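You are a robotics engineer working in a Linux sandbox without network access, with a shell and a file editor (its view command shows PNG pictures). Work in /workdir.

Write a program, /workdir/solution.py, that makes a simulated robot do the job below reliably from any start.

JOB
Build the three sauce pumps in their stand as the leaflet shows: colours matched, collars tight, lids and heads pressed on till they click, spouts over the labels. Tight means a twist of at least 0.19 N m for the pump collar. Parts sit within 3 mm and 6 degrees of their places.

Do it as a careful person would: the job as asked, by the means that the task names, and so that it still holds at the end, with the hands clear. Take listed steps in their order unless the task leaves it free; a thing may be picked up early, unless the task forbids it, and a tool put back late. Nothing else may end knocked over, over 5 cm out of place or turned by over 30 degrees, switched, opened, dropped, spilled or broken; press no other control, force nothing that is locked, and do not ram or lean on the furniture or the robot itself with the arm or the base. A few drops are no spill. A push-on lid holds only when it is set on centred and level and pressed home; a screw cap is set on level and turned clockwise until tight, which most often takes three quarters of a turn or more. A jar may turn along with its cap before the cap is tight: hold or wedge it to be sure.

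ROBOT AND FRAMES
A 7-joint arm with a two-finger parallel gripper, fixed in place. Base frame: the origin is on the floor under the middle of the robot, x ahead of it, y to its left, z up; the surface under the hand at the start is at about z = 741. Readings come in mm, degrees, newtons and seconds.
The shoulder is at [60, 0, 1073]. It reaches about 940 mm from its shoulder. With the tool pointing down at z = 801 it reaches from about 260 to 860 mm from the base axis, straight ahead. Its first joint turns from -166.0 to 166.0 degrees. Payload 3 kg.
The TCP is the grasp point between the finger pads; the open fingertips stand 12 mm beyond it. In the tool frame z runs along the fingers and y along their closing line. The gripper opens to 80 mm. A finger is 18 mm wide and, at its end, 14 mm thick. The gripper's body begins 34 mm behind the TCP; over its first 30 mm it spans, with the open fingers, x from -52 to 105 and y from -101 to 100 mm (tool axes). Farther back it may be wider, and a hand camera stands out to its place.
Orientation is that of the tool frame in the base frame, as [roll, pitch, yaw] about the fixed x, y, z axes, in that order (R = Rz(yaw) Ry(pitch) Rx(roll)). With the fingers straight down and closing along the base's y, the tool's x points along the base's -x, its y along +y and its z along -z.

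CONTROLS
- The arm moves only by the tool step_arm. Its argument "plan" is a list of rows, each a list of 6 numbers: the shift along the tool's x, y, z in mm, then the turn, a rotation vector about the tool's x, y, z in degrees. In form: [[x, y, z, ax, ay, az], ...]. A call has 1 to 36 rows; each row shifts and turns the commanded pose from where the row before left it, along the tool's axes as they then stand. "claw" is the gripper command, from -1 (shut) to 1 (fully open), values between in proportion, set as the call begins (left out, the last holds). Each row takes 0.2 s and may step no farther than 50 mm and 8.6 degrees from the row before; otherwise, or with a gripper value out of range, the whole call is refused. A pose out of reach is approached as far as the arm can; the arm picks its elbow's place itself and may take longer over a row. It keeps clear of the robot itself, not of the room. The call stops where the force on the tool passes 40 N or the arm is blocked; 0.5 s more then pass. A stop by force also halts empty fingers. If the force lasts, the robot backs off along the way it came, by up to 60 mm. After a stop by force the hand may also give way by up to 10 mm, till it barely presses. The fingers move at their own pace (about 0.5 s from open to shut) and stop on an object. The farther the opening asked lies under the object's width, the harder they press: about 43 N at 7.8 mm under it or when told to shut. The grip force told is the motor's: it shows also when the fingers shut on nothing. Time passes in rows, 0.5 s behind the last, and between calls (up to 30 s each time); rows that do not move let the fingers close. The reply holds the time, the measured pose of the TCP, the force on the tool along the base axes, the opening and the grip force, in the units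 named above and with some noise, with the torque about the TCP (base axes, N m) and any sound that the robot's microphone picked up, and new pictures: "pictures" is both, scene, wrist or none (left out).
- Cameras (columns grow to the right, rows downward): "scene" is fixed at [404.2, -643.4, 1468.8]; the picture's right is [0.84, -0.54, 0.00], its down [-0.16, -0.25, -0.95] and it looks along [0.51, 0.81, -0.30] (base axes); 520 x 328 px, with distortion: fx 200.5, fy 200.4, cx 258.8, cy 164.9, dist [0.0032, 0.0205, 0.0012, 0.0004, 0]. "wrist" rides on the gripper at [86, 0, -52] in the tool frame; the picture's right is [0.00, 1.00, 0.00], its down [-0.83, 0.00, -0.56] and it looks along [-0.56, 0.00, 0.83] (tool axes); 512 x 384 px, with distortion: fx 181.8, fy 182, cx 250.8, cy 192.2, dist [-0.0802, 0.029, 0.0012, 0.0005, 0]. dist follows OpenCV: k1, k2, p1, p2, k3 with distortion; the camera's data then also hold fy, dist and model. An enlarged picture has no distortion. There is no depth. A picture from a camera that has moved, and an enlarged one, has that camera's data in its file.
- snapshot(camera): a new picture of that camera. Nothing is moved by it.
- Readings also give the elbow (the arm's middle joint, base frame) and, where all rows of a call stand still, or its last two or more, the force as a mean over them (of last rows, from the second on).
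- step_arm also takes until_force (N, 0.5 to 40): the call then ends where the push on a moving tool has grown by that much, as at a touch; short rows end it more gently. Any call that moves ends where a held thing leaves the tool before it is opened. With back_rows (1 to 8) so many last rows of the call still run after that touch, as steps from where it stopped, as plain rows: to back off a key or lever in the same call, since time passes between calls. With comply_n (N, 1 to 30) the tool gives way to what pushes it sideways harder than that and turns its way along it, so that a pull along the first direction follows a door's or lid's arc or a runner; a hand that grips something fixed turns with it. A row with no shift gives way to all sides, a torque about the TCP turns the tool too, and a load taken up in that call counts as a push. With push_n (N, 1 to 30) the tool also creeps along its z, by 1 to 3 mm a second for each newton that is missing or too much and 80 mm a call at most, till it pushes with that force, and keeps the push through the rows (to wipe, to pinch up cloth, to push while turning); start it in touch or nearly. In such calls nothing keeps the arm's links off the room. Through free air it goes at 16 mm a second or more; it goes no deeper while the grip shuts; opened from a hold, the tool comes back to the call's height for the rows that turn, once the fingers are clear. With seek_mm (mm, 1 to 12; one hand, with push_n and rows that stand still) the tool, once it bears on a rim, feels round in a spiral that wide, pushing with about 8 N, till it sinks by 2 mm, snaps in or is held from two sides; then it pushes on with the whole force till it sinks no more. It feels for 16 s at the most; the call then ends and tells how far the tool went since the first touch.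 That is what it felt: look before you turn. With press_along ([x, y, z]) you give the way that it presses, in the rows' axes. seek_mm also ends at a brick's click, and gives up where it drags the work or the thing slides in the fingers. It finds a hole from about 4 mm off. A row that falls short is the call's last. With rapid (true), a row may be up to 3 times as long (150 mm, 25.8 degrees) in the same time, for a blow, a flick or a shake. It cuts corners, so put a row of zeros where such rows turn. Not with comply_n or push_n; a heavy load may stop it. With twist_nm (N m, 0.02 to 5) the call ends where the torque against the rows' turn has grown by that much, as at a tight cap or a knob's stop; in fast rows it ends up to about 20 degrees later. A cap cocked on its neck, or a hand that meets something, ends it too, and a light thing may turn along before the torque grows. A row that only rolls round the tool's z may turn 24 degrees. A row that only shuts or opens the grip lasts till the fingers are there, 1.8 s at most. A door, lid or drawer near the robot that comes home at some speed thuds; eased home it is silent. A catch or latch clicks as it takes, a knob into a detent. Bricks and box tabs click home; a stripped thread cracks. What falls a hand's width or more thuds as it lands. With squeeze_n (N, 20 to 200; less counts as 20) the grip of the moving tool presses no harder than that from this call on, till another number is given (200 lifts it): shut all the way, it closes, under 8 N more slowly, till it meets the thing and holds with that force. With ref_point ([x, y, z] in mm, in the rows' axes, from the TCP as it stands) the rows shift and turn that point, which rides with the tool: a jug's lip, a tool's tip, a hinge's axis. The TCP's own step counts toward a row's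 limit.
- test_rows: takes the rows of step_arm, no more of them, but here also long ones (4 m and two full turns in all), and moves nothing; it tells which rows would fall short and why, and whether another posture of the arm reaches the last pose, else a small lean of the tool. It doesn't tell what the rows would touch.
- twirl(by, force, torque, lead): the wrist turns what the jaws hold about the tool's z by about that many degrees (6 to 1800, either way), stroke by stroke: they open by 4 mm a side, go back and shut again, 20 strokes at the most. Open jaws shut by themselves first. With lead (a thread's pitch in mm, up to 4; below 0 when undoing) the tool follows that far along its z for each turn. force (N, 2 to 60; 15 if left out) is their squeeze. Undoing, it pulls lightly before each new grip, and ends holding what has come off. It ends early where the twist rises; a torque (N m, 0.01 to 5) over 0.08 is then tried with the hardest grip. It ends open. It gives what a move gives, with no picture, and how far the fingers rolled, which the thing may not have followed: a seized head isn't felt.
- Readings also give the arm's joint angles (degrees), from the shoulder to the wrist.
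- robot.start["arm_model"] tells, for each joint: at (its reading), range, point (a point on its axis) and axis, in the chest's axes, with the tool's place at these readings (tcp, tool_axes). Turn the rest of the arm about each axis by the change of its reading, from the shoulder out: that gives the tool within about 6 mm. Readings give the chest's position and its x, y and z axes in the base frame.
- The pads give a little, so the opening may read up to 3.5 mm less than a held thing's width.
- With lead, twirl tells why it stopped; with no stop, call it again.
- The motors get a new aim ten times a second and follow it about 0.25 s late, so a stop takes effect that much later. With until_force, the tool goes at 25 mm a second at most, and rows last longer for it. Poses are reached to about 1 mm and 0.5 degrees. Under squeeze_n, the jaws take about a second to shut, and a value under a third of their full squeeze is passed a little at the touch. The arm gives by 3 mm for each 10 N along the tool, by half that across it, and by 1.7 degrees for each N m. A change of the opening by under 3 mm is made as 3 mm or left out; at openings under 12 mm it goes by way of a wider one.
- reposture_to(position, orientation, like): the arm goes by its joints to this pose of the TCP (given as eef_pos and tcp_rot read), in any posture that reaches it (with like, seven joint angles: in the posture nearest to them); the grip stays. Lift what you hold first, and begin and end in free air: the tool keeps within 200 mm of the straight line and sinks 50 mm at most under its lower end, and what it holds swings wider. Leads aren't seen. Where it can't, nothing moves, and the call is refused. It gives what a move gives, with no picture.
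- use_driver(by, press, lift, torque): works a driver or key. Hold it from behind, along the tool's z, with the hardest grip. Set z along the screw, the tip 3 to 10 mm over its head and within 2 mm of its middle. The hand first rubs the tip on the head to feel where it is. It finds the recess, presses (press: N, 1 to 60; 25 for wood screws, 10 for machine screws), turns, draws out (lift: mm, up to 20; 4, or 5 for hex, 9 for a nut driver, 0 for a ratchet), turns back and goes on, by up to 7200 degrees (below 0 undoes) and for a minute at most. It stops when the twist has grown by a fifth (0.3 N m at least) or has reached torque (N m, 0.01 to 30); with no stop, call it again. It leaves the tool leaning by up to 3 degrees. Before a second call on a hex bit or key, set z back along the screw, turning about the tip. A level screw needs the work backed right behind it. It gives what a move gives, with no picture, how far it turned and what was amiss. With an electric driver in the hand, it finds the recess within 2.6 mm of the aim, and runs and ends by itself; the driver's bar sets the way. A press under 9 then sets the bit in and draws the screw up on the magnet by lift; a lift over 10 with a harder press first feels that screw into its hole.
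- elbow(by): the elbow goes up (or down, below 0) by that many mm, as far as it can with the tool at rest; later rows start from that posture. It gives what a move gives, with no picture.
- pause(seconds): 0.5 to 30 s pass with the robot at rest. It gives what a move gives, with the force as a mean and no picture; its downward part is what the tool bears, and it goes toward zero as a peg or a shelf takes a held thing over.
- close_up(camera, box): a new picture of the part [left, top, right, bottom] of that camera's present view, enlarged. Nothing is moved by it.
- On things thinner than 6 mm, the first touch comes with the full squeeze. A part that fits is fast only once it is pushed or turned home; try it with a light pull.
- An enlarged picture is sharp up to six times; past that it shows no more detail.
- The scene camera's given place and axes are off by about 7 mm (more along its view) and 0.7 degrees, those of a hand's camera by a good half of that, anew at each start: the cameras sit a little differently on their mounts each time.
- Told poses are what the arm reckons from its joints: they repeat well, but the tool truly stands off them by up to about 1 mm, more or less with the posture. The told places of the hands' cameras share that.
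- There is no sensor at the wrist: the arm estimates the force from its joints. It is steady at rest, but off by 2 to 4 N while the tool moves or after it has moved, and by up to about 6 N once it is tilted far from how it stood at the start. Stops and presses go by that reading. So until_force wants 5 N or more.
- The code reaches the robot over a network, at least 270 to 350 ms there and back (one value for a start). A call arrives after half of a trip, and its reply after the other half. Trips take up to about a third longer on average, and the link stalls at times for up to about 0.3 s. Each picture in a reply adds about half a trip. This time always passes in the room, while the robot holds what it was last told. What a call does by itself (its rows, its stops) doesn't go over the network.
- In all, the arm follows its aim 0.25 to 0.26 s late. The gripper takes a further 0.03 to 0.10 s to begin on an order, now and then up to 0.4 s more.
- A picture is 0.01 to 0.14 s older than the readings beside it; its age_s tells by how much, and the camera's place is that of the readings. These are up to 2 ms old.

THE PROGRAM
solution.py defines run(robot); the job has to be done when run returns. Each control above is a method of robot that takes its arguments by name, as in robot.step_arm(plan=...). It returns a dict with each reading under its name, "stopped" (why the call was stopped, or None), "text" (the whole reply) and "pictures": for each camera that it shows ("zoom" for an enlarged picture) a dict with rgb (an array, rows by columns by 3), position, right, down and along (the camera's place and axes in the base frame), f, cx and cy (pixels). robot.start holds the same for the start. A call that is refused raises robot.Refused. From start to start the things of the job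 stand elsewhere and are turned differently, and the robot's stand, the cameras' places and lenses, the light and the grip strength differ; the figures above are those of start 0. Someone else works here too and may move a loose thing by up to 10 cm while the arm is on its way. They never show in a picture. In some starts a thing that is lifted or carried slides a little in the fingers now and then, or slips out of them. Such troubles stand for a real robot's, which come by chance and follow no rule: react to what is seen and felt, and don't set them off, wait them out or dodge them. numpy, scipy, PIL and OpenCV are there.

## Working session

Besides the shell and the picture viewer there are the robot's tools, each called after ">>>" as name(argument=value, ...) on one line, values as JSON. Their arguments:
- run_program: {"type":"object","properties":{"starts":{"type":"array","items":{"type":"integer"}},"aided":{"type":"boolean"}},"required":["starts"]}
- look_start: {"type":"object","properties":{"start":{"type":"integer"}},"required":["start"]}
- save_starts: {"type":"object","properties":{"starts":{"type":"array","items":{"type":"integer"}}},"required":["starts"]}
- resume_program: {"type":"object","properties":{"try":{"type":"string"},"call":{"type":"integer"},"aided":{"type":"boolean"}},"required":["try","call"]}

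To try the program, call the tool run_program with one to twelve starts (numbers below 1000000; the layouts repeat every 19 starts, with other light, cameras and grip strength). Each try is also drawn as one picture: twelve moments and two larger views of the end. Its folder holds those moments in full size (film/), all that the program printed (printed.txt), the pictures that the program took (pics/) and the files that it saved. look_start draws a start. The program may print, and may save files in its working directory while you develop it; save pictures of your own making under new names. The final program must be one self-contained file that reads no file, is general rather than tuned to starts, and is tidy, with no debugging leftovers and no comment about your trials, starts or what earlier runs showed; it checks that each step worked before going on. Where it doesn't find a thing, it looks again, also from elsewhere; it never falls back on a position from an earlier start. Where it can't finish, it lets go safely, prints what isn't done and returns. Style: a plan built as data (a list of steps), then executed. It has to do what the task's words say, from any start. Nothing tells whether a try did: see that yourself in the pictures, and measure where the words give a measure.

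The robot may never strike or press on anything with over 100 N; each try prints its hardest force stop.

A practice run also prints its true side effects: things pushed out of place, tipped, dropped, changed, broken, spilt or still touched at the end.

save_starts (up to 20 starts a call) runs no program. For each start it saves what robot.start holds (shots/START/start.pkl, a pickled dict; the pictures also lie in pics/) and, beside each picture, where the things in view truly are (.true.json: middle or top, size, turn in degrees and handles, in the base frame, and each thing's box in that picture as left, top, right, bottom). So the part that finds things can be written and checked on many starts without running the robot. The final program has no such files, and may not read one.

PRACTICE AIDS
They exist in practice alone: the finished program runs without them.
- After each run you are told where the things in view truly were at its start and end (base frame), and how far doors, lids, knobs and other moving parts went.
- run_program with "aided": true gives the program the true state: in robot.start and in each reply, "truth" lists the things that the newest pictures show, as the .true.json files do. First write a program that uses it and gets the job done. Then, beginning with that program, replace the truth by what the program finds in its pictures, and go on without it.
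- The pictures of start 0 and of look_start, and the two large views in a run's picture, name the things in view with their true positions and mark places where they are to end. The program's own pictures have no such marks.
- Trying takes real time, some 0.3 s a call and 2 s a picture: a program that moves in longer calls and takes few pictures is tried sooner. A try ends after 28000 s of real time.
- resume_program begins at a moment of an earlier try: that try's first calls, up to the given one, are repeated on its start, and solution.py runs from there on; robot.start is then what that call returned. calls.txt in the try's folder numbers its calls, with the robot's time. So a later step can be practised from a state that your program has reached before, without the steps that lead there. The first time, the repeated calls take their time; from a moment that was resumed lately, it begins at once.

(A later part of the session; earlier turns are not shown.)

```bash
cd /workdir/dev && cat src/80_build.py src/50_arm.py
```

```text
# ---------------------------------------------------------------- building

# Shifts, along and across the camera's view, that are tried where a part stops short of its seat.
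NUDGES = [(0, 0), (1, 0), (-1, 0), (0, 1), (0, -1), (2, 0), (-2, 0), (1.3, 1.3), (1.3, -1.3), (-1.3, -1.3),
          (-1.3, 1.3), (3, 0), (-3, 0)]
SNAPPING, LOOSE = ("lid", "head"), ("jar", "barrel", "plunger")
TIGHT = 0.27  # N m; the 0.19 asked for, and a margin for the noise of the readings


class Builder:
    """The actions of which the plan is made."""

    def __init__(self, robot):
        self.arm, self.scene = Arm(robot), Scene()
        self.planner = Planner(self.arm, self.scene)
        self.scout = Scout(self.arm, self.scene, self.planner)

    def approach(self, part, seat):
        """Brings the open hand close over a part, following it if it has been moved; gives the grasp."""
        arm, scout, planner = self.arm, self.scout, self.planner
        for _ in range(5):
            if part.pose is None:
                scout.search(part)
            planned, grasp = part.pose, planner.best_grasp(part, seat)
            if not grasp:
                part.lose()
                raise Setback(f"there is no room to grip the {part}")
            log("grasp", grasp.cost, planner.room, len(grasp.way), self.arm.polar(planned @ grasp.way[0]))  #DBG
            scout.travel(planner.vantage(planned @ grasp.way[0]), claw=1)
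            if scout.refresh() or not scout.confirm(part) or shift_between(planned, part.pose, part) > 6:
                continue
            near = grasp.way[0] @ pose(-38 * UP)
            if grasp.cost < EASY:
                arm.move(part.pose @ near, stride=25)
            elif arm.feel(part.pose @ near):
                raise Setback(f"something is in the way to the {part}")
            if scout.confirm(part):
                arm.move(part.pose @ near, claw=claw_for(spec_to_pick(part).opening))
                return grasp
            arm.move(planner.vantage(planned @ grasp.way[0]), stride=25)
        raise Setback(f"the {part} doesn't stay in place")

    def sweep_spout(self, head, swept, through, tool):
        """Sweeps a head's spout aside with a finger and centres the hand on the head, which shifts by that."""
        arm = self.arm
        if arm.feel(through):
            raise Setback("the spout can't be swept aside")
        along, head.pose = unit((through - tool)[:3, 3] * [1, 1, 0]), swept
        arm.move(pose(6 * along) @ tool, stride=5)
        guesses = [pose(shift * along) @ swept @ pose(turn=spin * UP) for shift in (0, 6, 12) for spin in (-8, 0, 8)]
        quality, head.pose = self.scene.rate(head, [arm.close_up(head.shell(), 30)], guesses)[0]
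        log("swept", quality, (head.pose - swept)[:3, 3], turn_of(inverse(swept) @ head.pose))  #DBG
        if quality < FAIR:
            head.lose()
            raise Setback(f"the {head} has tipped")
        arm.feel(pose((head.pose - swept)[:3, 3]) @ tool)

    def pick(self, part, seat=None):
        """Takes a part up; with a seat, if possible so that it can be put in there."""
        arm, grasp = self.arm, self.approach(part, seat)
        spec, way = spec_to_pick(part), [part.pose @ offset for offset in grasp.way]
        if arm.feel(way[0], stride=4):
            short = (arm.aim - way[0])[2, 3]
            log("touch at pick", short)  #DBG
            if short > 3:
                raise Setback(f"a finger met something at the {part}")
            way = [raised(tool, max(short, 0) + 1.5) for tool in way]
            arm.move(way[0])
        if len(way) > 1:
            self.sweep_spout(part, part.pose @ grasp.swept, *way[1:])
        arm.set_gap(0)
        log("closed", arm.gap, arm.force)  #DBG
        if not arm.holds_something() or abs(arm.gap - spec.width) > 4.5:
            arm.set_gap(spec.opening)
            arm.move(arm.aim @ pose(-38 * UP), stride=10)
            raise Setback(f"the fingers missed the {part}")
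        arm.held, arm.grip = part, inverse(arm.tool) @ squared(part, arm.tool, part.pose)
        arm.move(raised(arm.aim, 32), stride=10)
        if not self.scout.measure_grip(arm.close_up(part.shell(), 25)):
            self.set_down(40)
            part.lose()
            raise Setback(f"the {part} sits oddly in the hand")

    def release(self):
        """Eases off, opens the fingers and draws them clear."""
        arm = self.arm
        arm.ease()
        arm.held = None
        arm.set_gap(arm.loose_gap())
        arm.follow([raised(arm.aim, 29), arm.within_reach(raised(arm.aim, 43))], stride=15)
        arm.settle(0.3)

    def set_down(self, depth):
        """Lowers the held part till it touches, by that much at the most, and lets it go."""
        self.arm.feel(raised(self.arm.aim, -depth), stride=2.5)
        self.release()

    def set_aside(self, part, sauce):
        """Moves a part to a free spot where it can be gripped well."""
        arm = self.arm
        if not arm.held:
            self.pick(part)
        spot, rest = self.planner.free_spot(part, arm.grip, self.planner.seat(part.kind, sauce))
        log("spot", spot[:3, 3], tilt_of(spot), arm.polar(spot @ inverse(arm.grip)))  #DBG
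        self.scout.travel(arm.within_reach(raised(spot, 130) @ inverse(arm.grip)))
        if arm.feel(raised(spot, 30) @ inverse(arm.grip)):
            self.planner.shunned.append(spot[:3, 3])
            raise Setback(f"something is in the way of putting the {part} down")
        if self.scout.measure_grip(arm.close_up(part.shell(), 25)) and shift_between(raised(spot, 30), part.pose, part) < 20:
            arm.feel(raised(spot, 30) @ inverse(arm.grip))
        self.set_down(40)
        part.pose = rest
        if part.fallen():
            part.lose()
        if part.pose is None or not self.scout.confirm(part):
            self.scout.search(part)

    def axis_at(self, kind, sauce, height):
        """An upright pose, turned as the stand is, on the axis of this pump's part at its top."""
        target = raised(self.planner.seat("jar", sauce), height - SPECS["jar"].seat)
        if kind != "stand":
            base = self.scene.fitted(kind, sauce)
            target[:2, 3] = apply(base.pose, 2 * base.middle * UP)[:2]
        return target

    def line_up(self, part, sauce):
        """Holds the part over its pump and measures both; gives the tool's offset from the part's goal,
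        or None where it can't be put in as it is held."""
        arm, spec, seat = self.arm, SPECS[part.kind], self.planner.seat(part.kind, sauce)
        turns = self.planner.deliveries(part, arm.grip, seat)
        if not turns:
            return None
        self.scout.travel(self.axis_at(spec.onto, sauce, spec.hover) @ turns[0] @ inverse(arm.grip))
        for _ in range(3):
            mouth = lattice([-42, 42], [-42, 42], [min(spec.hover - 25, 105)])
            view = arm.close_up(np.vstack([part.shell(), apply(self.axis_at(spec.onto, sauce, 0), mouth)]))
            if not self.scout.measure_grip(view):
                return None
            if not self.scout.measure_pump(sauce, view):
                raise Setback(f"the {spec.onto} is not where it was")
            snap("hover", view)  #DBG
            hover = self.axis_at(spec.onto, sauce, spec.hover) @ turns[0]
            if shift_between(hover, part.pose, part) < 3:
                break
            if not self.planner.deliveries(part, arm.grip, seat, turns[:1]):
                return None
            arm.move(hover @ inverse(arm.grip))
        return turns[0] @ inverse(arm.grip)

    def lower(self, goal, slack):
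        """Lowers the held part and tells whether the tool gets to the goal, or to within slack above it;
        where it stops sooner, it feels round for the opening."""
        arm = self.arm
        along = heading(bearing(-goal[:, 0]))
        for ahead, aside in NUDGES:
            shifted = pose(ahead * along + aside * np.cross(UP, along)) @ goal
            if length((arm.aim - shifted)[:2, 3]) > 0.1:
                arm.feel(raised(shifted, (arm.aim - shifted)[2, 3]))
            touched = arm.feel(shifted, stride=3)
            log("lower", ahead, aside, touched, (arm.tool - shifted)[:3, 3], arm.force)  #DBG
            if not touched or arm.clicked or (arm.tool - goal)[2, 3] < slack:
                return True
            arm.move(raised(arm.aim, max(0, (arm.tool - arm.aim)[2, 3]) + 3))
        return False

    def press(self, goal):
        """Presses the held part on till it clicks."""
        arm = self.arm
        for force in (22, 30, 35):
            if not arm.clicked:
                arm.ease()
                arm.feel(raised(goal, -26), force, 1.5)
                log("press", force, (arm.tool - goal)[:3, 3], arm.force, arm.clicked)  #DBG
        if not arm.clicked:
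            raise Setback(f"the {arm.held} doesn't click")

    def insert(self, part, sauce, offset):
        """Lowers a lined-up part into its seat and lets it go there. A collar that is over its plunger stays
        there in any case, as its thread may have caught."""
        spec = SPECS[part.kind]
        self.arm.clicked = False
        self.arm.creep(self.axis_at(spec.onto, sauce, spec.narrows + 3) @ offset)
        if part.kind == "collar" and not self.lower(self.axis_at("plunger", sauce, spec.narrows - 4) @ offset, 2):
            raise Setback("the collar doesn't go over the plunger")
        seat = self.axis_at("barrel" if part.kind == "collar" else spec.onto, sauce, spec.seat)
        if not self.lower(raised(seat, -5) @ offset, spec.slack + 5) and part.kind != "collar":
            raise Setback(f"the {part} doesn't go in")
        if part.kind in SNAPPING:
            self.press(seat @ offset)
        self.release()
        part.pose = raised(seat, 6 * (part.kind == "collar"))
        if part.kind in LOOSE and not self.scout.seated(part, sauce):
            raise Setback(f"the {part} doesn't sit right")

    def install(self, part, sauce):
        """Puts a part into its pump, unless it has slipped into its seat already."""
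        if part.pose is None:
            self.scout.search(part)
        if not self.arm.held and (part.kind in SNAPPING or not self.planner.sits(part, sauce)):
            self.pick(part, self.planner.seat(part.kind, sauce))
        if self.arm.held:
            offset = self.line_up(part, sauce)
            if offset is None:
                self.set_aside(part, sauce)
                raise Setback(f"the {part} needs a new grip")
            self.insert(part, sauce, offset)
        part.pump = sauce

    def turn(self, part, height, angles, push=0):
        """Grips a built-in part at this height and turns it clockwise by these angles; gives the twist that it took."""
        arm, spec = self.arm, SPECS[part.kind]
        if arm.feel(aimed(apply(part.pose, height * UP), bearing(-arm.aim[:, 0]))):
            raise Setback(f"a finger met something at the {part}")
        arm.set_gap(0)
        log("closed", arm.gap)  #DBG
        twist = arm.twist(angles, push) if abs(arm.gap - spec.width) < 4.5 else 0
        arm.ease()
        arm.set_gap(spec.opening)
        arm.move(raised(arm.aim, 25), stride=15)
        return twist

    def hover_over(self, part, sauce, yaw):
        """Brings the open hand over a built-in part and measures its pump from there."""
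        arm, tool = self.arm, aimed(apply(part.pose, 55 * UP), yaw)
        if length((arm.aim - tool)[:2, 3]) < 6 and tilt_of(arm.aim) > 178:
            arm.roll(arm.polar(arm.aim)[3] - arm.polar(tool)[3])
            arm.straighten()
        else:
            self.scout.travel(tool, claw=claw_for(SPECS[part.kind].opening))
        if not self.scout.measure_pump(sauce, arm.close_up(np.vstack([part.shell(), self.scene.fitted("lid", sauce).shell()]))):
            raise Setback(f"the {sauce} pump is not where it was")

    def thread_left(self, collar, sauce, wrist):
        """Looks at a collar from above, with the wrist turned so, and tells how many mm it has yet to go down."""
        self.hover_over(collar, sauce, bearing(collar.centre() - self.arm.shoulder) + wrist)
        return (collar.pose - self.scene.fitted("lid", sauce).pose)[2, 3] - SPECS["collar"].seat + SPECS["lid"].seat

    def tighten(self, collar, sauce):
        """Runs a collar down, then twists it tight while bearing down hard, so that the stand holds the jar back."""
        for _ in range(4):
            quarters = max(1, int(np.ceil((self.thread_left(collar, sauce, 185) + 0.3) / THREAD_PITCH * 4)))
            self.turn(collar, 27, [92] * min(quarters, 3), 12)
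            if quarters < 4:
                break
        for push in (27, 29, 31):
            if self.thread_left(collar, sauce, 20) < 2 and self.turn(collar, 27, [8] * 12, push) > TIGHT:
                return
        raise Setback("the collar doesn't get tight")

    def aim_spout(self, head, sauce):
        """Looks whether a spout is over its label, and turns the head till it is."""
        for _ in range(4):
            self.hover_over(head, sauce, bearing(head.pose[:, 1]))
            error = self.scout.spout_error(head)
            if abs(error) < 2.5:
                return
            self.hover_over(head, sauce, bearing(head.pose[:, 1]))
            self.turn(head, SPECS["head"].grip, [error])
            head.pose = head.pose @ pose(turn=-error * UP)
        raise Setback("the spout doesn't stay over its label")

    def recover(self):
        """After a setback, draws the hand up and clear."""
        arm = self.arm
        arm.ease()
        arm.aim = arm.tool
        load = apply(arm.grip, arm.held.points) if arm.held else np.zeros((0, 3))
        clear = raised(arm.aim, max(5, self.planner.ceiling() - lowest(arm.tool, arm.gap, load)))
        arm.follow([raised(arm.aim, 5), arm.within_reach(clear)], stride=12)
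        arm.settle(1.0)
        if arm.held and not arm.holds_something():
            arm.held.lose()
            arm.held = None


# ---------------------------------------------------------------- the plan

Step = namedtuple("Step", "action part sauce")
TRIES = 5


def make_plan(planner):
    """The leaflet's steps in its order, each for all three pumps; a part that the pumps would hem in is moved first."""
    parts, plan = planner.scene.parts, []
    early = [(planner.stage_to_move(part), part) for part in parts]
    for stage, kind in enumerate(KINDS):
        plan += [Step("set_aside", part, part.sauce or SAUCES[1]) for when, part in early if when == stage]
        batch = sorted((part for part in parts if part.kind == kind), key=planner.gain_by_waiting)
        for part, sauce in zip(batch, SAUCES):
            plan += [Step("install", part, part.sauce or sauce)] + [Step("tighten", part, sauce)] * (kind == "collar")
    return plan + [Step("aim_spout", part, part.sauce) for part in parts if part.kind == "head"]


def attempt(builder, action, *arguments):
    """Runs an action, again after each setback; tells whether it worked."""
    for _ in range(TRIES):
        try:
            action(*arguments)
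            return True
        except (Setback, builder.arm.robot.Refused) as setback:
            print(f"Setback: {setback}")
            builder.recover()
    return False


def execute(builder, plan):
    """Takes the steps in their order and gives those that aren't done. A step that fails is taken up again after
    the others of its kind, which may have been in its way; till it works, its pump isn't built any further."""
    undone = []
    for _, steps in itertools.groupby(plan, key=lambda step: step.part.kind):
        for _ in range(2):
            failed = []
            for step in steps:
                log("STEP", *step)  #DBG
                waiting = {earlier.sauce for earlier in undone + failed if earlier.action != "set_aside"}
                if (builder.arm.held or step.sauce in waiting
                        or not attempt(builder, getattr(builder, step.action), step.part, step.sauce)):
                    failed.append(step)
                if builder.arm.held is step.part:
                    attempt(builder, builder.set_aside, step.part, step.sauce)
            steps = failed
        undone += [step for step in steps if step.action != "set_aside"]
    return undone


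def run(robot):
    builder = Builder(robot)
    if not attempt(builder, builder.scout.survey):
        print("Not done: no pump is built, as the stand wasn't found.")
        return
    undone = execute(builder, make_plan(builder.planner))
    if builder.arm.held:
        attempt(builder, builder.set_down, 300)
    builder.recover()
    for step in undone:
        print(f"Not done: {step.action} of the {step.sauce} {step.part.kind}")
    if not undone:
        print("The three pumps are built.")


# ---------------------------------------------------------------- the arm

DOWN = np.diag([-1.0, 1.0, -1.0, 1.0])
WRIST_RANGE = (-105, 195)
STRETCH_RANGE = (205, 711)
THREAD_PITCH = 3.0
MOST_TWIST = 0.65


class Setback(Exception):
    """Something did not go as meant; the step may be tried again."""


def aimed(point, yaw, pitch=0.0, roll=0.0):
    """The tool at a point, fingers down and camera looking toward yaw; pitch leans the fingers that way."""
    return pose(point, yaw * UP) @ pose(turn=(0, -pitch, 0)) @ pose(turn=(roll, 0, 0)) @ DOWN


def leaning(start, end):
    """The smallest turn, as a rotation vector, that takes one direction to another."""
    axis = np.cross(start, end)
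    return unit(axis) * np.degrees(np.arctan2(length(axis), np.dot(start, end)))


def claw_for(gap):
    return float(gap) / 40 - 1


class Arm:
    """The robot's controls in terms of poses: aim is the commanded pose, tool the measured one, and grip
    that of the held part in the tool frame. The twists read with open fingers tell that reading's zero."""

    def __init__(self, robot):
        self.robot, self.lens, self.clicked = robot, Lens(), False
        self.held, self.grip, self.idle_twists = None, np.eye(4), deque(maxlen=14)
        self.note(robot.start)
        self.aim = self.tool
        chest = np.array(robot.start["chest axes"], float)
        self.shoulder = np.array(robot.start["chest position"]) + robot.start["arm_model"]["point"][1] @ chest
        self.wide = View(robot.snapshot(camera="wrist")["pictures"]["wrist"], self.tool, self.gap, self.lens)

    def note(self, reply):
        self.tool = pose(reply["eef_pos"])
        self.tool[:3, :3] = Rotation.from_euler("xyz", reply["tcp_rot"], degrees=True).as_matrix()
        self.gap, self.joints = reply["finger_gap"], reply["joint angles"]
        self.force, self.torque = np.array(reply["ft_force"]), np.array(reply["ft_torque"])
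        if reply["gripper_force"] < 5:
            self.idle_twists.append(self.torque[2])
        heard = " ".join(line for line in reply["text"].splitlines() if line.startswith("heard"))
        self.clicked |= "snap" in heard or "click" in heard
        if self.held:
            self.held.pose = self.tool @ self.grip
        return reply

    def view_of(self, picture):
        """The view in a picture; the camera's told place tells where the tool has come to rest."""
        self.tool = camera_of(picture) @ inverse(self.wide.told) @ self.wide.tool
        if self.held:
            self.held.pose = self.tool @ self.grip
        return View(picture, self.tool, self.gap, self.lens)

    def look(self):
        return self.view_of(self.robot.snapshot(camera="wrist")["pictures"]["wrist"])

    def close_up(self, points, margin=10):
        """An enlarged view of these points."""
        pixels = self.wide.pixels(apply(self.wide.tool @ inverse(self.tool), points))
        size = self.wide.size
        low, high = np.clip([pixels.min(0) - margin, pixels.max(0) + margin], 0, size)
        half = size / 2 * np.clip(((high - low) / size).max(), 1 / 6, 1)
        middle = np.clip((low + high) / 2, half, size - half)
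        reply = self.robot.close_up(camera="wrist", box=[*map(float, middle - half), *map(float, middle + half)])
        return self.view_of(reply["pictures"]["zoom"])

    def polar(self, tool):
        """A pose as the arm meets it: distance, bearing, height, the wrist's turn and the lean."""
        offset = tool[:3, 3] - self.shoulder
        local = pose(turn=-bearing(offset) * UP) @ tool
        lean = leaning(-UP, local[:3, 2])
        wrist = wrap(bearing(-(pose(turn=-lean) @ local)[:, 0]) - 45) + 45
        return np.array([length(offset[:2]), bearing(offset), tool[2, 3], wrist, *lean[:2]])

    def from_polar(self, distance, angle, height, wrist=0.0, lean_x=0.0, lean_y=0.0):
        point = self.shoulder * [1, 1, 0] + distance * heading(angle) + height * UP
        return pose(point, angle * UP) @ pose(turn=(lean_x, lean_y, 0)) @ aimed((0, 0, 0), wrist)

    def stretch(self, tool):
        """The distance from the shoulder to the wrist at this pose."""
        shoulder = apply(inverse(tool), self.shoulder)
        return np.hypot(shoulder[2] + 207, length(shoulder[:2]) - 88)

    def reaches(self, tool):
        return (STRETCH_RANGE[0] <= self.stretch(tool) <= STRETCH_RANGE[1]
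                and WRIST_RANGE[0] <= self.polar(tool)[3] <= WRIST_RANGE[1])

    def within_reach(self, tool):
        """This pose, shifted toward the base or away from it as far as the arm needs."""
        outward = heading(bearing(tool[:3, 3] - self.shoulder))
        for _ in range(4):
            stretch = self.stretch(tool)
            tool = pose(outward * (np.clip(stretch, STRETCH_RANGE[0] + 5, STRETCH_RANGE[1] - 2) - stretch)) @ tool
        return tool

    def send(self, rows, **options):
        for start in range(0, len(rows), 36):
            reply = self.note(self.robot.step_arm(plan=np.array(rows[start:start + 36], float).tolist(), **options))
            if reply["stopped"]:
                break
        return reply["stopped"]

    def follow(self, poses, stride=48.0, swing=8.4, **options):
        """Runs straight from pose to pose; returns why it stopped early, or None."""
        rows, here = [], self.aim
        for goal in poses:
            shift, turn = (goal - here)[:3, 3], turn_of(inverse(here) @ goal)
            count = int(max(length(shift) / stride, length(turn) / swing)) + 1
            rows += [[*(shift / count) @ (here @ pose(turn=turn * index / count))[:3, :3], *(turn / count)]
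                     for index in range(count)]
            here = goal
        stopped = self.send(np.round(rows, 5), **options)
        self.aim = self.tool if stopped else here
        return stopped

    def settle(self, trust):
        """In free air the tool stands at its aim, so the readings correct the reckoning of it."""
        error = inverse(self.aim) @ self.tool
        if length(error[:3, 3]) > 3 or length(turn_of(error)) > 1.5:
            trust = 1.0
        self.aim = self.aim @ pose(trust * error[:3, 3], trust * turn_of(error))
        return length(error[:3, 3]) + length(turn_of(error))

    def move(self, *poses, **options):
        """Moves through free air."""
        stopped = self.follow(poses, **options)
        if stopped:
            raise Setback(stopped)
        if self.settle(0.3) > 8:
            raise Setback("the arm fell short of its aim")

    def feel(self, goal, force=7.0, stride=5.0):
        """Moves slowly toward a pose and tells whether it met something on the way."""
        way = unit((goal - self.aim)[:3, 3])
        stopped = self.follow([goal], stride=stride, until_force=force)
        if stopped and "force" not in stopped:
            raise Setback(stopped)
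        if stopped:
            self.aim = pose(way * ((self.tool - goal)[:3, 3] @ way)) @ goal
        return bool(stopped)

    def creep(self, goal):
        """Comes down slowly to a pose in free air, and so reaches it exactly."""
        if not self.feel(raised(goal, 2)):
            self.settle(1.0)
            self.feel(goal)

    def bear_down(self, force):
        """Presses down on what the fingers hold with about this force, and keeps pressing."""
        for _ in range(3 * bool(force)):
            self.follow([raised(self.aim, (self.force[2] - force) / 2.4)], stride=3)

    def twist(self, angles, force):
        """Turns what the fingers hold clockwise by these angles, bearing down on it with this force;
        gives the mean twist (N m) over the last of them."""
        twists = []
        self.bear_down(force)
        for angle in angles:
            sink = (force - self.force[2]) / 5 + THREAD_PITCH * angle / 360 if force else 0
            stopped = self.follow([self.aim @ pose(sink * UP, angle * UP)], swing=23.5, twist_nm=MOST_TWIST)
            if stopped:
                log("twist stopped", stopped[:60])  #DBG
                return MOST_TWIST * ("torque" in stopped)
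            twists.append(self.torque[2] - np.mean(self.idle_twists))
        log("twist", self.tool[2, 3], self.force, np.array(twists), np.mean(self.idle_twists), np.mean(twists[-8:]))  #DBG
        return np.mean(twists[-8:])

    def ease(self):
        """Takes the load off what the tool presses on."""
        for _ in range(2):
            if length((self.tool - self.aim)[:3, 3]) > 1.5:
                self.follow([self.tool], stride=5)

    def roll(self, angle):
        """Turns briskly about the tool's own axis in free air."""
        self.move(*(self.aim @ pose(turn=share * angle * UP) for share in (0.5, 1)), swing=23.5)

    def set_gap(self, gap):
        self.send([[0] * 6], claw=claw_for(gap))

    def loose_gap(self):
        """The opening that frees what the fingers hold."""
        return np.clip(self.gap + 16, 28, 80)

    def holds_something(self):
        return self.gap > 1.5

    def straighten(self):
        """Brings the elbow back on top once it has wandered to a side."""
        if abs(self.joints[2]) > 25:
            self.note(self.robot.elbow(by=200))
```

```bash
cd /workdir/dev && cat src/70_scout.py src/95_dbg.py src/96_fault.py; cat mk.sh rep.sh step.sh ed.py
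```

```text
# ---------------------------------------------------------------- looking round

SURVEY_HEIGHT = 1000.0
FAIR, CERTAIN = 0.35, 0.8
TUMBLED = (6, 6, 6, 12, 12, 12)

# How far a built-in part may be off its pump: in all, and along and about the axes.
PLAY = {"barrel": (1.5, 0.7, 0.7, 0.3, 0, 0, 0), "plunger": (2, 0.5, 0.5, 0.3, 0.7, 0.7, 0),
        "collar": (3, 0.5, 0.5, 3, 0.3, 0.3, 0), "head": (4, 1, 1, 0.5, 0, 0, 6)}


def slips_of(part):
    """Ways in which a part may have moved in the fingers, the smallest first."""
    ways = itertools.product((0, 2, -2), (0, 5, -5, 10, 15, 21), (0, 10, -10, 20, -20, 32, -32),
                             (0, 8, -8) if part.kind == "head" else [0])
    return [pose((0, aside, slide), (0, swing, spin)) for aside, slide, swing, spin in sorted(ways, key=np.linalg.norm)
            if not (aside and (slide or swing))]


class Scout:
    """Takes the camera round and keeps the scene up to date."""

    def __init__(self, arm, scene, planner):
        self.arm, self.scene, self.planner = arm, scene, planner

    def travel(self, goal, **options):
        self.arm.straighten()
        self.arm.move(*self.planner.route(goal), **options)

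    def seek_stand(self):
        """Looks for the stand from here, and then ever farther to both sides."""
        arm, first = self.arm, self.arm.polar(self.arm.aim)[1]
        if self.scene.find_stand(arm.wide):
            return
        for distance, angle in itertools.product((570, 440), (0, 33, -33, -66, 66, 99, -99)):
            self.travel(arm.from_polar(distance, np.clip(first + angle, -150, 150), SURVEY_HEIGHT + 10))
            if self.scene.find_stand(arm.look()):
                return
        raise Setback("the stand is nowhere to be seen")

    def tour(self, aside=0.0):
        """Looks at the table from six places."""
        middle = bearing(self.scene.stand.centre() - self.arm.shoulder) + aside
        for distance, angle in ((390, -32), (390, 0), (390, 32), (640, 28), (640, 0), (640, -28)):
            self.travel(self.arm.from_polar(distance, middle + angle, SURVEY_HEIGHT), claw=1)
            yield self.arm.look()

    def ring_points(self, index):
        return apply(self.scene.stand.pose, [44 * heading(angle) + (RING_PITCH * (index - 1), 0, 47)
                                             for angle in range(0, 360, 30)])

    def calibrate(self):
        """Looks at the stand from many sides, which tells how the camera sits and how high the table is."""
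        arm, stand, wide, close = self.arm, self.scene.stand, [], []
        for view in self.tour():
            wide.append(view)
            close.append(arm.close_up(np.vstack([self.ring_points(0), self.ring_points(2)])))
        fit(stand, wide, (8, 8, 8, 0, 0, 2), reach=12, mount_freedom=(4, 4, 4, 0.5, 0.5, 0.5))
        distance, angle, table = arm.polar(stand.pose)[:3]
        for aside, height, wrist, lean in ((-5, 210, 0, 20), (5, 210, 0, -20), (0, 155, 0, 0), (0, 210, 180, 0)):
            self.travel(arm.from_polar(distance - 30, angle + aside, table + height, wrist, lean))
            wide.append(arm.look())
            close += [arm.close_up(self.ring_points(index)) for index in range(3)]
        fit(stand, wide, (5, 5, 5, 0, 0, 2), reach=10, mount_freedom=(4, 4, 8, 0.5, 0.5, 0.5))
        for _ in range(2):
            support = fit(stand, close, (2, 2, 2, 0, 0, 1), reach=2, mount_freedom=(2, 2, 3, 0.5, 0.5, 0.5))
        log("calibrated", support, arm.lens.mount[:3, 3], turn_of(arm.lens.mount), stand.pose[:3, 3], bearing(stand.pose[:, 0]))  #DBG
        if support < 0.6:
            arm.lens.mount = np.eye(4)
            raise Setback("the pictures of the stand don't agree")
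        self.scene.table = stand.pose[2, 3]
        return wide

    def survey(self):
        """Finds the stand, the table and everything on it."""
        scene = self.scene
        self.seek_stand()
        views = self.calibrate()
        scene.find_table_top(views)
        scene.find_leaflet(views)
        for aside in (None, 12, -12):
            missing = [thing for thing in scene.racks + scene.parts if thing.pose is None]
            if any(thing in scene.parts for thing in missing):
                views += list(self.tour(aside)) if aside else []
                scene.find(missing, views, scene.whole_table())

    def refresh(self):
        """Looks whether the loose things near the hand are still there, and follows those that have moved."""
        scene, view, moved = self.scene, self.arm.look(), []
        for thing in scene.others(scene.stand, scene.leaflet, self.arm.held):
            others, trial = scene.others(thing), copy.copy(thing)
            if thing.pump or length((thing.centre() - view.tool[:3, 3])[:2]) > 220:
                continue
            if view.shows(thing.shell()[::4], others).mean() < 0.6:
                continue
            if match(trial, [view], free_on_table(thing), others) < FAIR:
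                before = thing.pose
                if scene.find([thing], [view], scene.grid(thing.centre(), (125, 125))):
                    moved.append(thing)
                log("doubt", thing, before[:3, 3], thing.pose[:3, 3], thing.quality)  #DBG
        return moved

    def confirm(self, part):
        """Takes a close look at a loose part and tells whether it is about where it was taken to be; else it is lost."""
        view, trial = self.arm.close_up(part.shell(), 18), copy.copy(part)
        if match(trial, [view], free_on_table(part), self.scene.others(part)) > FAIR:
            part.pose = trial.pose
        else:
            part.lose()
        return part.pose is not None

    def verify(self, part, views, guesses, freedom=None):
        """Takes a close look at the best of these guesses; gives their qualities and poses."""
        trial, verdicts = copy.copy(part), []
        for quality, trial.pose in self.scene.rate(part, views, guesses, freedom):
            known = any(length((trial.pose - other)[:3, 2:].T * [[40], [1]]).max() < 6 for _, other in verdicts)
            if quality > 0.25 and len(verdicts) < 4 and not known:
                close, others = self.arm.close_up(trial.shell(), 18), self.scene.others(part)
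                fit(trial, [close, *views[-3:]], freedom or free_on_table(trial), others)
                verdicts.append((match(trial, [close], (1, 1, 0, 0, 0, 0), others, 1), trial.pose))
                log("verify", quality, verdicts[-1][0], trial.centre(), tilt_of(trial.pose))  #DBG
                if verdicts[-1][0] > CERTAIN:
                    break
        return verdicts

    def search_near(self, part, place):
        """Looks for a part round a place from three sides: standing on either end, and then lying in any way."""
        arm, scene, views, verdicts = self.arm, self.scene, [], [(0, None)]
        distance, angle = arm.polar(pose(place))[:2]
        distance, grid = np.clip(distance, 420, 690), scene.grid(place, (190, 190))
        for nearer, aside in ((0, 0), (60, 11), (60, -11)):
            self.travel(arm.from_polar(distance - nearer, angle + aside, scene.table + 230), claw=1)
            views.append(arm.look())
            rims = roundness(views, grid, RIMS.get(part.kind, ()))
            guesses = scene.guesses(part, views, grid, rims, 8)
            guesses += [guess @ turned_about(part.middle, (0, 180, 0)) for guess in guesses]
            verdicts += self.verify(part, views, guesses)
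            if max(quality for quality, _ in verdicts) > CERTAIN:
                break
        else:
            spec = SPECS[part.kind]
            guesses = [raised(self.planner.seat(part.kind, sauce), height)
                       for sauce in SAUCES for height in (0, spec.narrows - spec.seat)]
            guesses += scene.guesses_fallen(part, views, scene.grid(place, (240, 240), 5), 5)
            guesses = [guess for _, guess in scene.rate(part, views, guesses, TUMBLED)[:20]]
            verdicts += self.verify(part, views, guesses, TUMBLED)
        quality, best = max(verdicts, key=lambda entry: entry[0])
        part.pose = best if quality > 0.55 else None
        return part.pose is not None

    def search(self, part):
        """Looks for a lost part round its last known place, and then all over the table."""
        scene = self.scene
        if part.last is not None and self.search_near(part, part.last):
            return
        views, grid = list(self.tour()), scene.whole_table()
        guesses = scene.guesses(part, views, grid, roundness(views, grid, RIMS.get(part.kind, ())), 8)
        fallen = scene.guesses_fallen(part, views, scene.whole_table(6), 8)
        rated = scene.rate(part, views, guesses) + scene.rate(part, views, fallen, TUMBLED)
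        places = np.reshape([apply(at, part.middle) for _, at in rated], (-1, 3))
        likely = peaks(places, np.array([quality for quality, _ in rated]) - 0.15, 120, 3)
        if not any(self.search_near(part, place) for place in places[likely]):
            raise Setback(f"the {part} is nowhere to be seen")

    def measure_grip(self, view):
        """Finds how the held part sits in the fingers, which may press a lid oval; tells whether it is seen there."""
        arm, trial, rated = self.arm, copy.copy(self.arm.held), []
        squashes = (1, 0.975, 0.95, 0.93) if trial.kind == "lid" else [1]
        for slip in slips_of(trial):
            start = slip @ arm.grip
            for squash in squashes:
                shape = inverse(start) @ np.diag([1, squash, 1, 1]) @ start
                trial.pose = view.tool @ start @ shape
                quality = fit(trial, [view], (3, 2, 4, 2, 5, 8 * (trial.kind == "head")), axes=view.tool[:3, :3])
                quality *= min(1, 0.45 + coloured(trial, [view], ()))
                grip = inverse(view.tool) @ trial.pose @ inverse(shape)
                rated.append((quality - 0.01 * min(12, shift_between(grip, arm.grip, trial)), quality, grip))
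            _, quality, grip = max(rated, key=lambda entry: entry[0])
            if quality > 0.88:
                break
        log("grip", len(rated), quality, grip[:3, 3], (grip - arm.grip)[:3, 3], turn_of(grip @ inverse(arm.grip)))  #DBG
        self.last = len(rated), quality  #DBG
        if quality > SURE:
            arm.held.pose, arm.grip = view.tool @ grip, grip
        return quality > SURE

    def seated(self, part, sauce):
        """Takes a close look at a part that was put into its pump and tells whether it sits right."""
        points = part.shell()
        view = self.arm.close_up(points[points[:, 2] > points[:, 2].max() - 50], 25)
        quality = fit(part, [view], (3, 3, 4, 2, 2, 0), self.scene.others(part))
        log("seat", quality, (part.pose - self.planner.seat(part.kind, sauce))[:3, 3], tilt_of(part.pose))  #DBG
        snap("seat", view)  #DBG
        if quality < FAIR:
            part.lose()
        return quality >= FAIR and self.planner.sits(part, sauce)

    def spout_error(self, head):
        """Takes a close look at a built-in head and tells how far its spout is turned anticlockwise off the label."""
        view = self.arm.close_up(apply(head.pose, [55 * heading(angle) + 15 * UP for angle in range(0, 360, 30)]))
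        guesses = [head.pose @ pose(turn=spin * UP) for spin in range(0, 360, 6)]
        quality, best = self.scene.rate(head, [view], guesses, (2, 2, 1, 0, 0, 5))[0]
        log("spout", quality, bearing((inverse(self.scene.stand.pose) @ best)[:, 0]))  #DBG
        if quality < SURE:
            raise Setback(f"the {head} is not on its pump")
        head.pose = best
        snap("spout", view)  #DBG
        return bearing((inverse(self.scene.stand.pose) @ best)[:, 0])

    def measure_pump(self, sauce, view):
        """Fits a pump to a close view, first as a whole by its widest part; tells whether it is seen."""
        scene = self.scene
        parts = [part for part in scene.parts if part.pump == sauce]
        widest = parts[:2][-1] if parts else scene.stand
        trial = copy.copy(widest)
        quality = fit(trial, [view], (4, 4, 1, 0, 0, 0) if parts else (4, 4, 0, 0, 0, 0.3), scene.others(widest), 5)
        log("pump", widest, quality, (trial.pose - widest.pose)[:3, 3], trial.pose[2, 3] - scene.table)  #DBG
        if quality < SURE:
            return False
        rise, widest.pose = (trial.pose - widest.pose)[2, 3], trial.pose
        for part in (part for part in parts if part is not widest):
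            part.pose = pose((*widest.pose[:2, 3], part.pose[2, 3] + rise), bearing(part.pose[:, 0]) * UP)
        for part in parts[2:]:
            trial, (reach, *freedom) = copy.copy(part), PLAY[part.kind]
            quality = fit(trial, [view], freedom, scene.others(part), reach)
            if quality > 0: log("pump", part, quality, (trial.pose - part.pose)[:3, 3], trial.pose[2, 3] - scene.table, tilt_of(trial.pose))  #DBG
            if quality > SURE:
                part.pose = trial.pose
        return True


import pickle as _pk, time as _tm, traceback as _tb  #DBG
_S = dict(arm=None, scene=None, calls=0, f=None, snaps=[], truth=None)  #DBG
def _fmt(x):  #DBG
    if isinstance(x, (float, np.floating)): return f"{x:.2f}"  #DBG
    if isinstance(x, np.ndarray): return "[" + " ".join(f"{v:.2f}" if abs(v) < .995 and np.abs(x).max() < 1.5 else f"{v:.1f}" for v in x.ravel()) + "]"  #DBG
    return str(x)  #DBG
def log(*a):  #DBG
    if _S["f"]: _S["f"].write(f"{_S['calls']:4d} " + " ".join(map(_fmt, a)) + "\n"); _S["f"].flush()  #DBG
def _state():  #DBG
    sc, arm = _S["scene"], _S["arm"]  #DBG
    return dict(call=_S["calls"], tool=arm.tool, aim=arm.aim, gap=arm.gap, mount=arm.lens.mount, grey=arm.lens.grey, table=sc.table, top=sc.top, grip=arm.grip,  #DBG
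                held=sc.parts.index(arm.held) if arm.held else None, things=[(None if t.pose is None else t.pose.copy(), t.pump) for t in [sc.stand, sc.leaflet, *sc.racks, *sc.parts]])  #DBG
def snap(tag, view):  #DBG
    if _S["f"]: _S["snaps"].append(dict(_state(), tag=tag, pic=view.call)); _truth()  #DBG
def _truth():  #DBG
    arm = _S["arm"]  #DBG
    for t in _S["truth"] or []:  #DBG
        if length(np.array(t["centre"][:2]) - arm.tool[:2, 3]) < 50 and "stand" not in t["name"]:  #DBG
            log("      true", t["name"], t["centre"][:2], t["foot_top_z"], "yaw", t["yaw"], "tilt", t["tilt"])  #DBG
class _Robot:  #DBG
    def __init__(s, r): s.r, s.start, s.Refused = r, r.start, r.Refused  #DBG
    def __getattr__(s, name):  #DBG
        def call(**k):  #DBG
            _S["calls"] += 1; r = getattr(s.r, name)(**k)  #DBG
            if r.get("truth"): _S["truth"] = r["truth"]  #DBG
            std = ("clock", "eef_pos", "tcp_rot", "ft_", "finger_gap", "gripper_force", "joint", "elbow", "chest", "mean force", "stops so far")  #DBG
            ex = [l[:110] for l in r["text"].split("\n") if not l.startswith(std) and "as much as was asked" not in l]  #DBG
            if ex and name not in ("snapshot", "close_up"): log("   >", name, ex, r.get("finger_gap"))  #DBG
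            if name in ("snapshot", "close_up") and _S["scene"]: _S["snaps"].append(dict(_state(), tag="raw", pic=_S["calls"], truth=r.get("truth")))  #DBG
            if "eef_pos" in r: _S["g"].write(f"{_S['calls']} {name} {len(k.get('plan', []))} { {a: b for a, b in k.items() if a != 'plan'} } {r['clock']} {r['eef_pos']} {r['tcp_rot']} F{r['ft_force']} T{r['ft_torque']} {r['finger_gap']} q{r['joint angles']}\n")  #DBG
            return r  #DBG
        return call  #DBG
_run, _vinit, _binit, _confirm, _survey = run, View.__init__, Builder.__init__, Scout.confirm, Scout.survey  #DBG
def _v(s, *a): _vinit(s, *a); s.call = _S["calls"]  #DBG
def _b(s, r): _binit(s, r); _S["arm"], _S["scene"] = s.arm, s.scene  #DBG
def _c(s, part):  #DBG
    old = part.pose; ok = _confirm(s, part); log("confirm", ok, *((part.pose[:3, 3], (part.pose - old)[:2, 3], tilt_of(part.pose)) if ok else ())); _truth(); return ok  #DBG
def _sv(s):  #DBG
    _survey(s); log("survey", " ".join(f"{t.kind[0]}{100 * getattr(t, 'quality', 0):.0f}" for t in s.scene.racks + s.scene.parts), s.scene.leaflet.pose is not None)  #DBG
View.__init__, Builder.__init__, Scout.confirm, Scout.survey = _v, _b, _c, _sv  #DBG
def run(robot):  #DBG
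    global print  #DBG
    import builtins  #DBG
    _S["f"], _S["g"] = open("log.txt", "w"), open("moves.txt", "w"); t0, c0 = _tm.time(), _tm.process_time()  #DBG
    def print(*a): a[0].startswith(("Setback", "Not")) or builtins.print(*a); log("PRINT", *a)  #DBG
    try: _run(_Robot(robot))  #DBG
    except Exception: print(_tb.format_exc()[-900:])  #DBG
    log("END real", _tm.time() - t0, "cpu", _tm.process_time() - c0); _S["g"].close(); _pk.dump(_S["snaps"], open("snaps.pkl", "wb"))  #DBG
FAULTS = 1  #DBG
_F = dict(rng=None, count={}, which={})  #DBG
_send, _release, _line = Arm.send, Builder.release, Builder.line_up  #DBG
def _ln(s, part, sauce):  #DBG
    if _F["rng"] is None:  #DBG
        _F["rng"] = np.random.default_rng(int(abs(sum(s.arm.robot.start["eef_pos"])) * 10) + FAULTS); _F["which"] = {k: _F["rng"].integers(3) for k in KINDS}  #DBG
    n = _F["count"][part.kind] = _F["count"].get(part.kind, -1) + 1  #DBG
    _F["armed"] = FAULTS and n == _F["which"][part.kind]  #DBG
    return _line(s, part, sauce)  #DBG
def _sd(s, rows, **k):  #DBG
    if not _F.get("armed"): return _send(s, rows, **k)  #DBG
    _F["armed"] = False; cut = int(_F["rng"].choice([0, 1, 1] if s.held.kind == "jar" else [0, 1, 1, 2, 2, len(rows) // 2]))  #DBG
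    if cut: _send(s, rows[:cut], **k)  #DBG
    log("PRINT FAULT drop", s.held, cut, s.held.pose[:3, 3])  #DBG
    _send(s, rows[cut:cut + 2], claw=claw_for(s.gap + 12)); _send(s, [[0] * 6], claw=-1)  #DBG
    return "the held thing left the tool"  #DBG
_aim = Builder.insert  #DBG
def _in(s, part, sauce, offset):  #DBG
    return _aim(s, part, sauce, pose(turn=(0, 0, FAULTS and {"tomato": 14, "mustard": -9, "barbecue": 0}[sauce])) @ offset if part.kind == "head" else offset)  #DBG
Arm.send, Builder.line_up, Builder.insert = _sd, _ln, _in  #DBG
cd /workdir; cat dev/src/*.py > solution.py
if [ "$1" = final ]; then cat dev/src/[1-8]*.py | grep -v '#DBG' > solution.py; fi
python3 -m pyflakes solution.py 2>/dev/null; python3 -c "import solution"; rm -rf __pycache__; wc -l solution.py
# summary of the setbacks in a run
for d in /workdir/runs/$1_*; do echo "== $(basename $d) $(tail -1 $d/log.txt)"; awk '/STEP/{s=$3" "$4" "$5} (/PRINT|doubt|touch at/&&!/Not done|PRINT Setback: the held/)||(/   >/&&!/snap|thud|force on the tool|elbow/){$1=""; print "  [" s "]" $0}' $d/log.txt | cut -c1-${2:-130} | uniq -c | head -${3:-12}; done
# step.sh RUN "pattern" : the log of matching steps
awk -v p="$2" '/STEP/{f=($0~p)} f' /workdir/runs/$1/log.txt | grep -Ev "${3:-NOTHING}" | cut -c1-${4:-150}
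import glob
def sub(old,new,count=1):
    hits=[f for f in sorted(glob.glob('/workdir/dev/src/*.py')) if old in open(f).read()]
    assert len(hits)==1,(len(hits),old[:80]); s=open(hits[0]).read(); assert s.count(old)==count,(s.count(old),old[:80])
    open(hits[0],'w').write(s.replace(old,new))
def between(a,b,new):
    hits=[f for f in sorted(glob.glob('/workdir/dev/src/*.py')) if a in open(f).read()]
    assert len(hits)==1,(len(hits),a); s=open(hits[0]).read(); assert s.count(a)==1; i=s.index(a); j=s.index(b,i+1) if b else len(s)
    open(hits[0],'w').write(s[:i]+new+s[j:])
```

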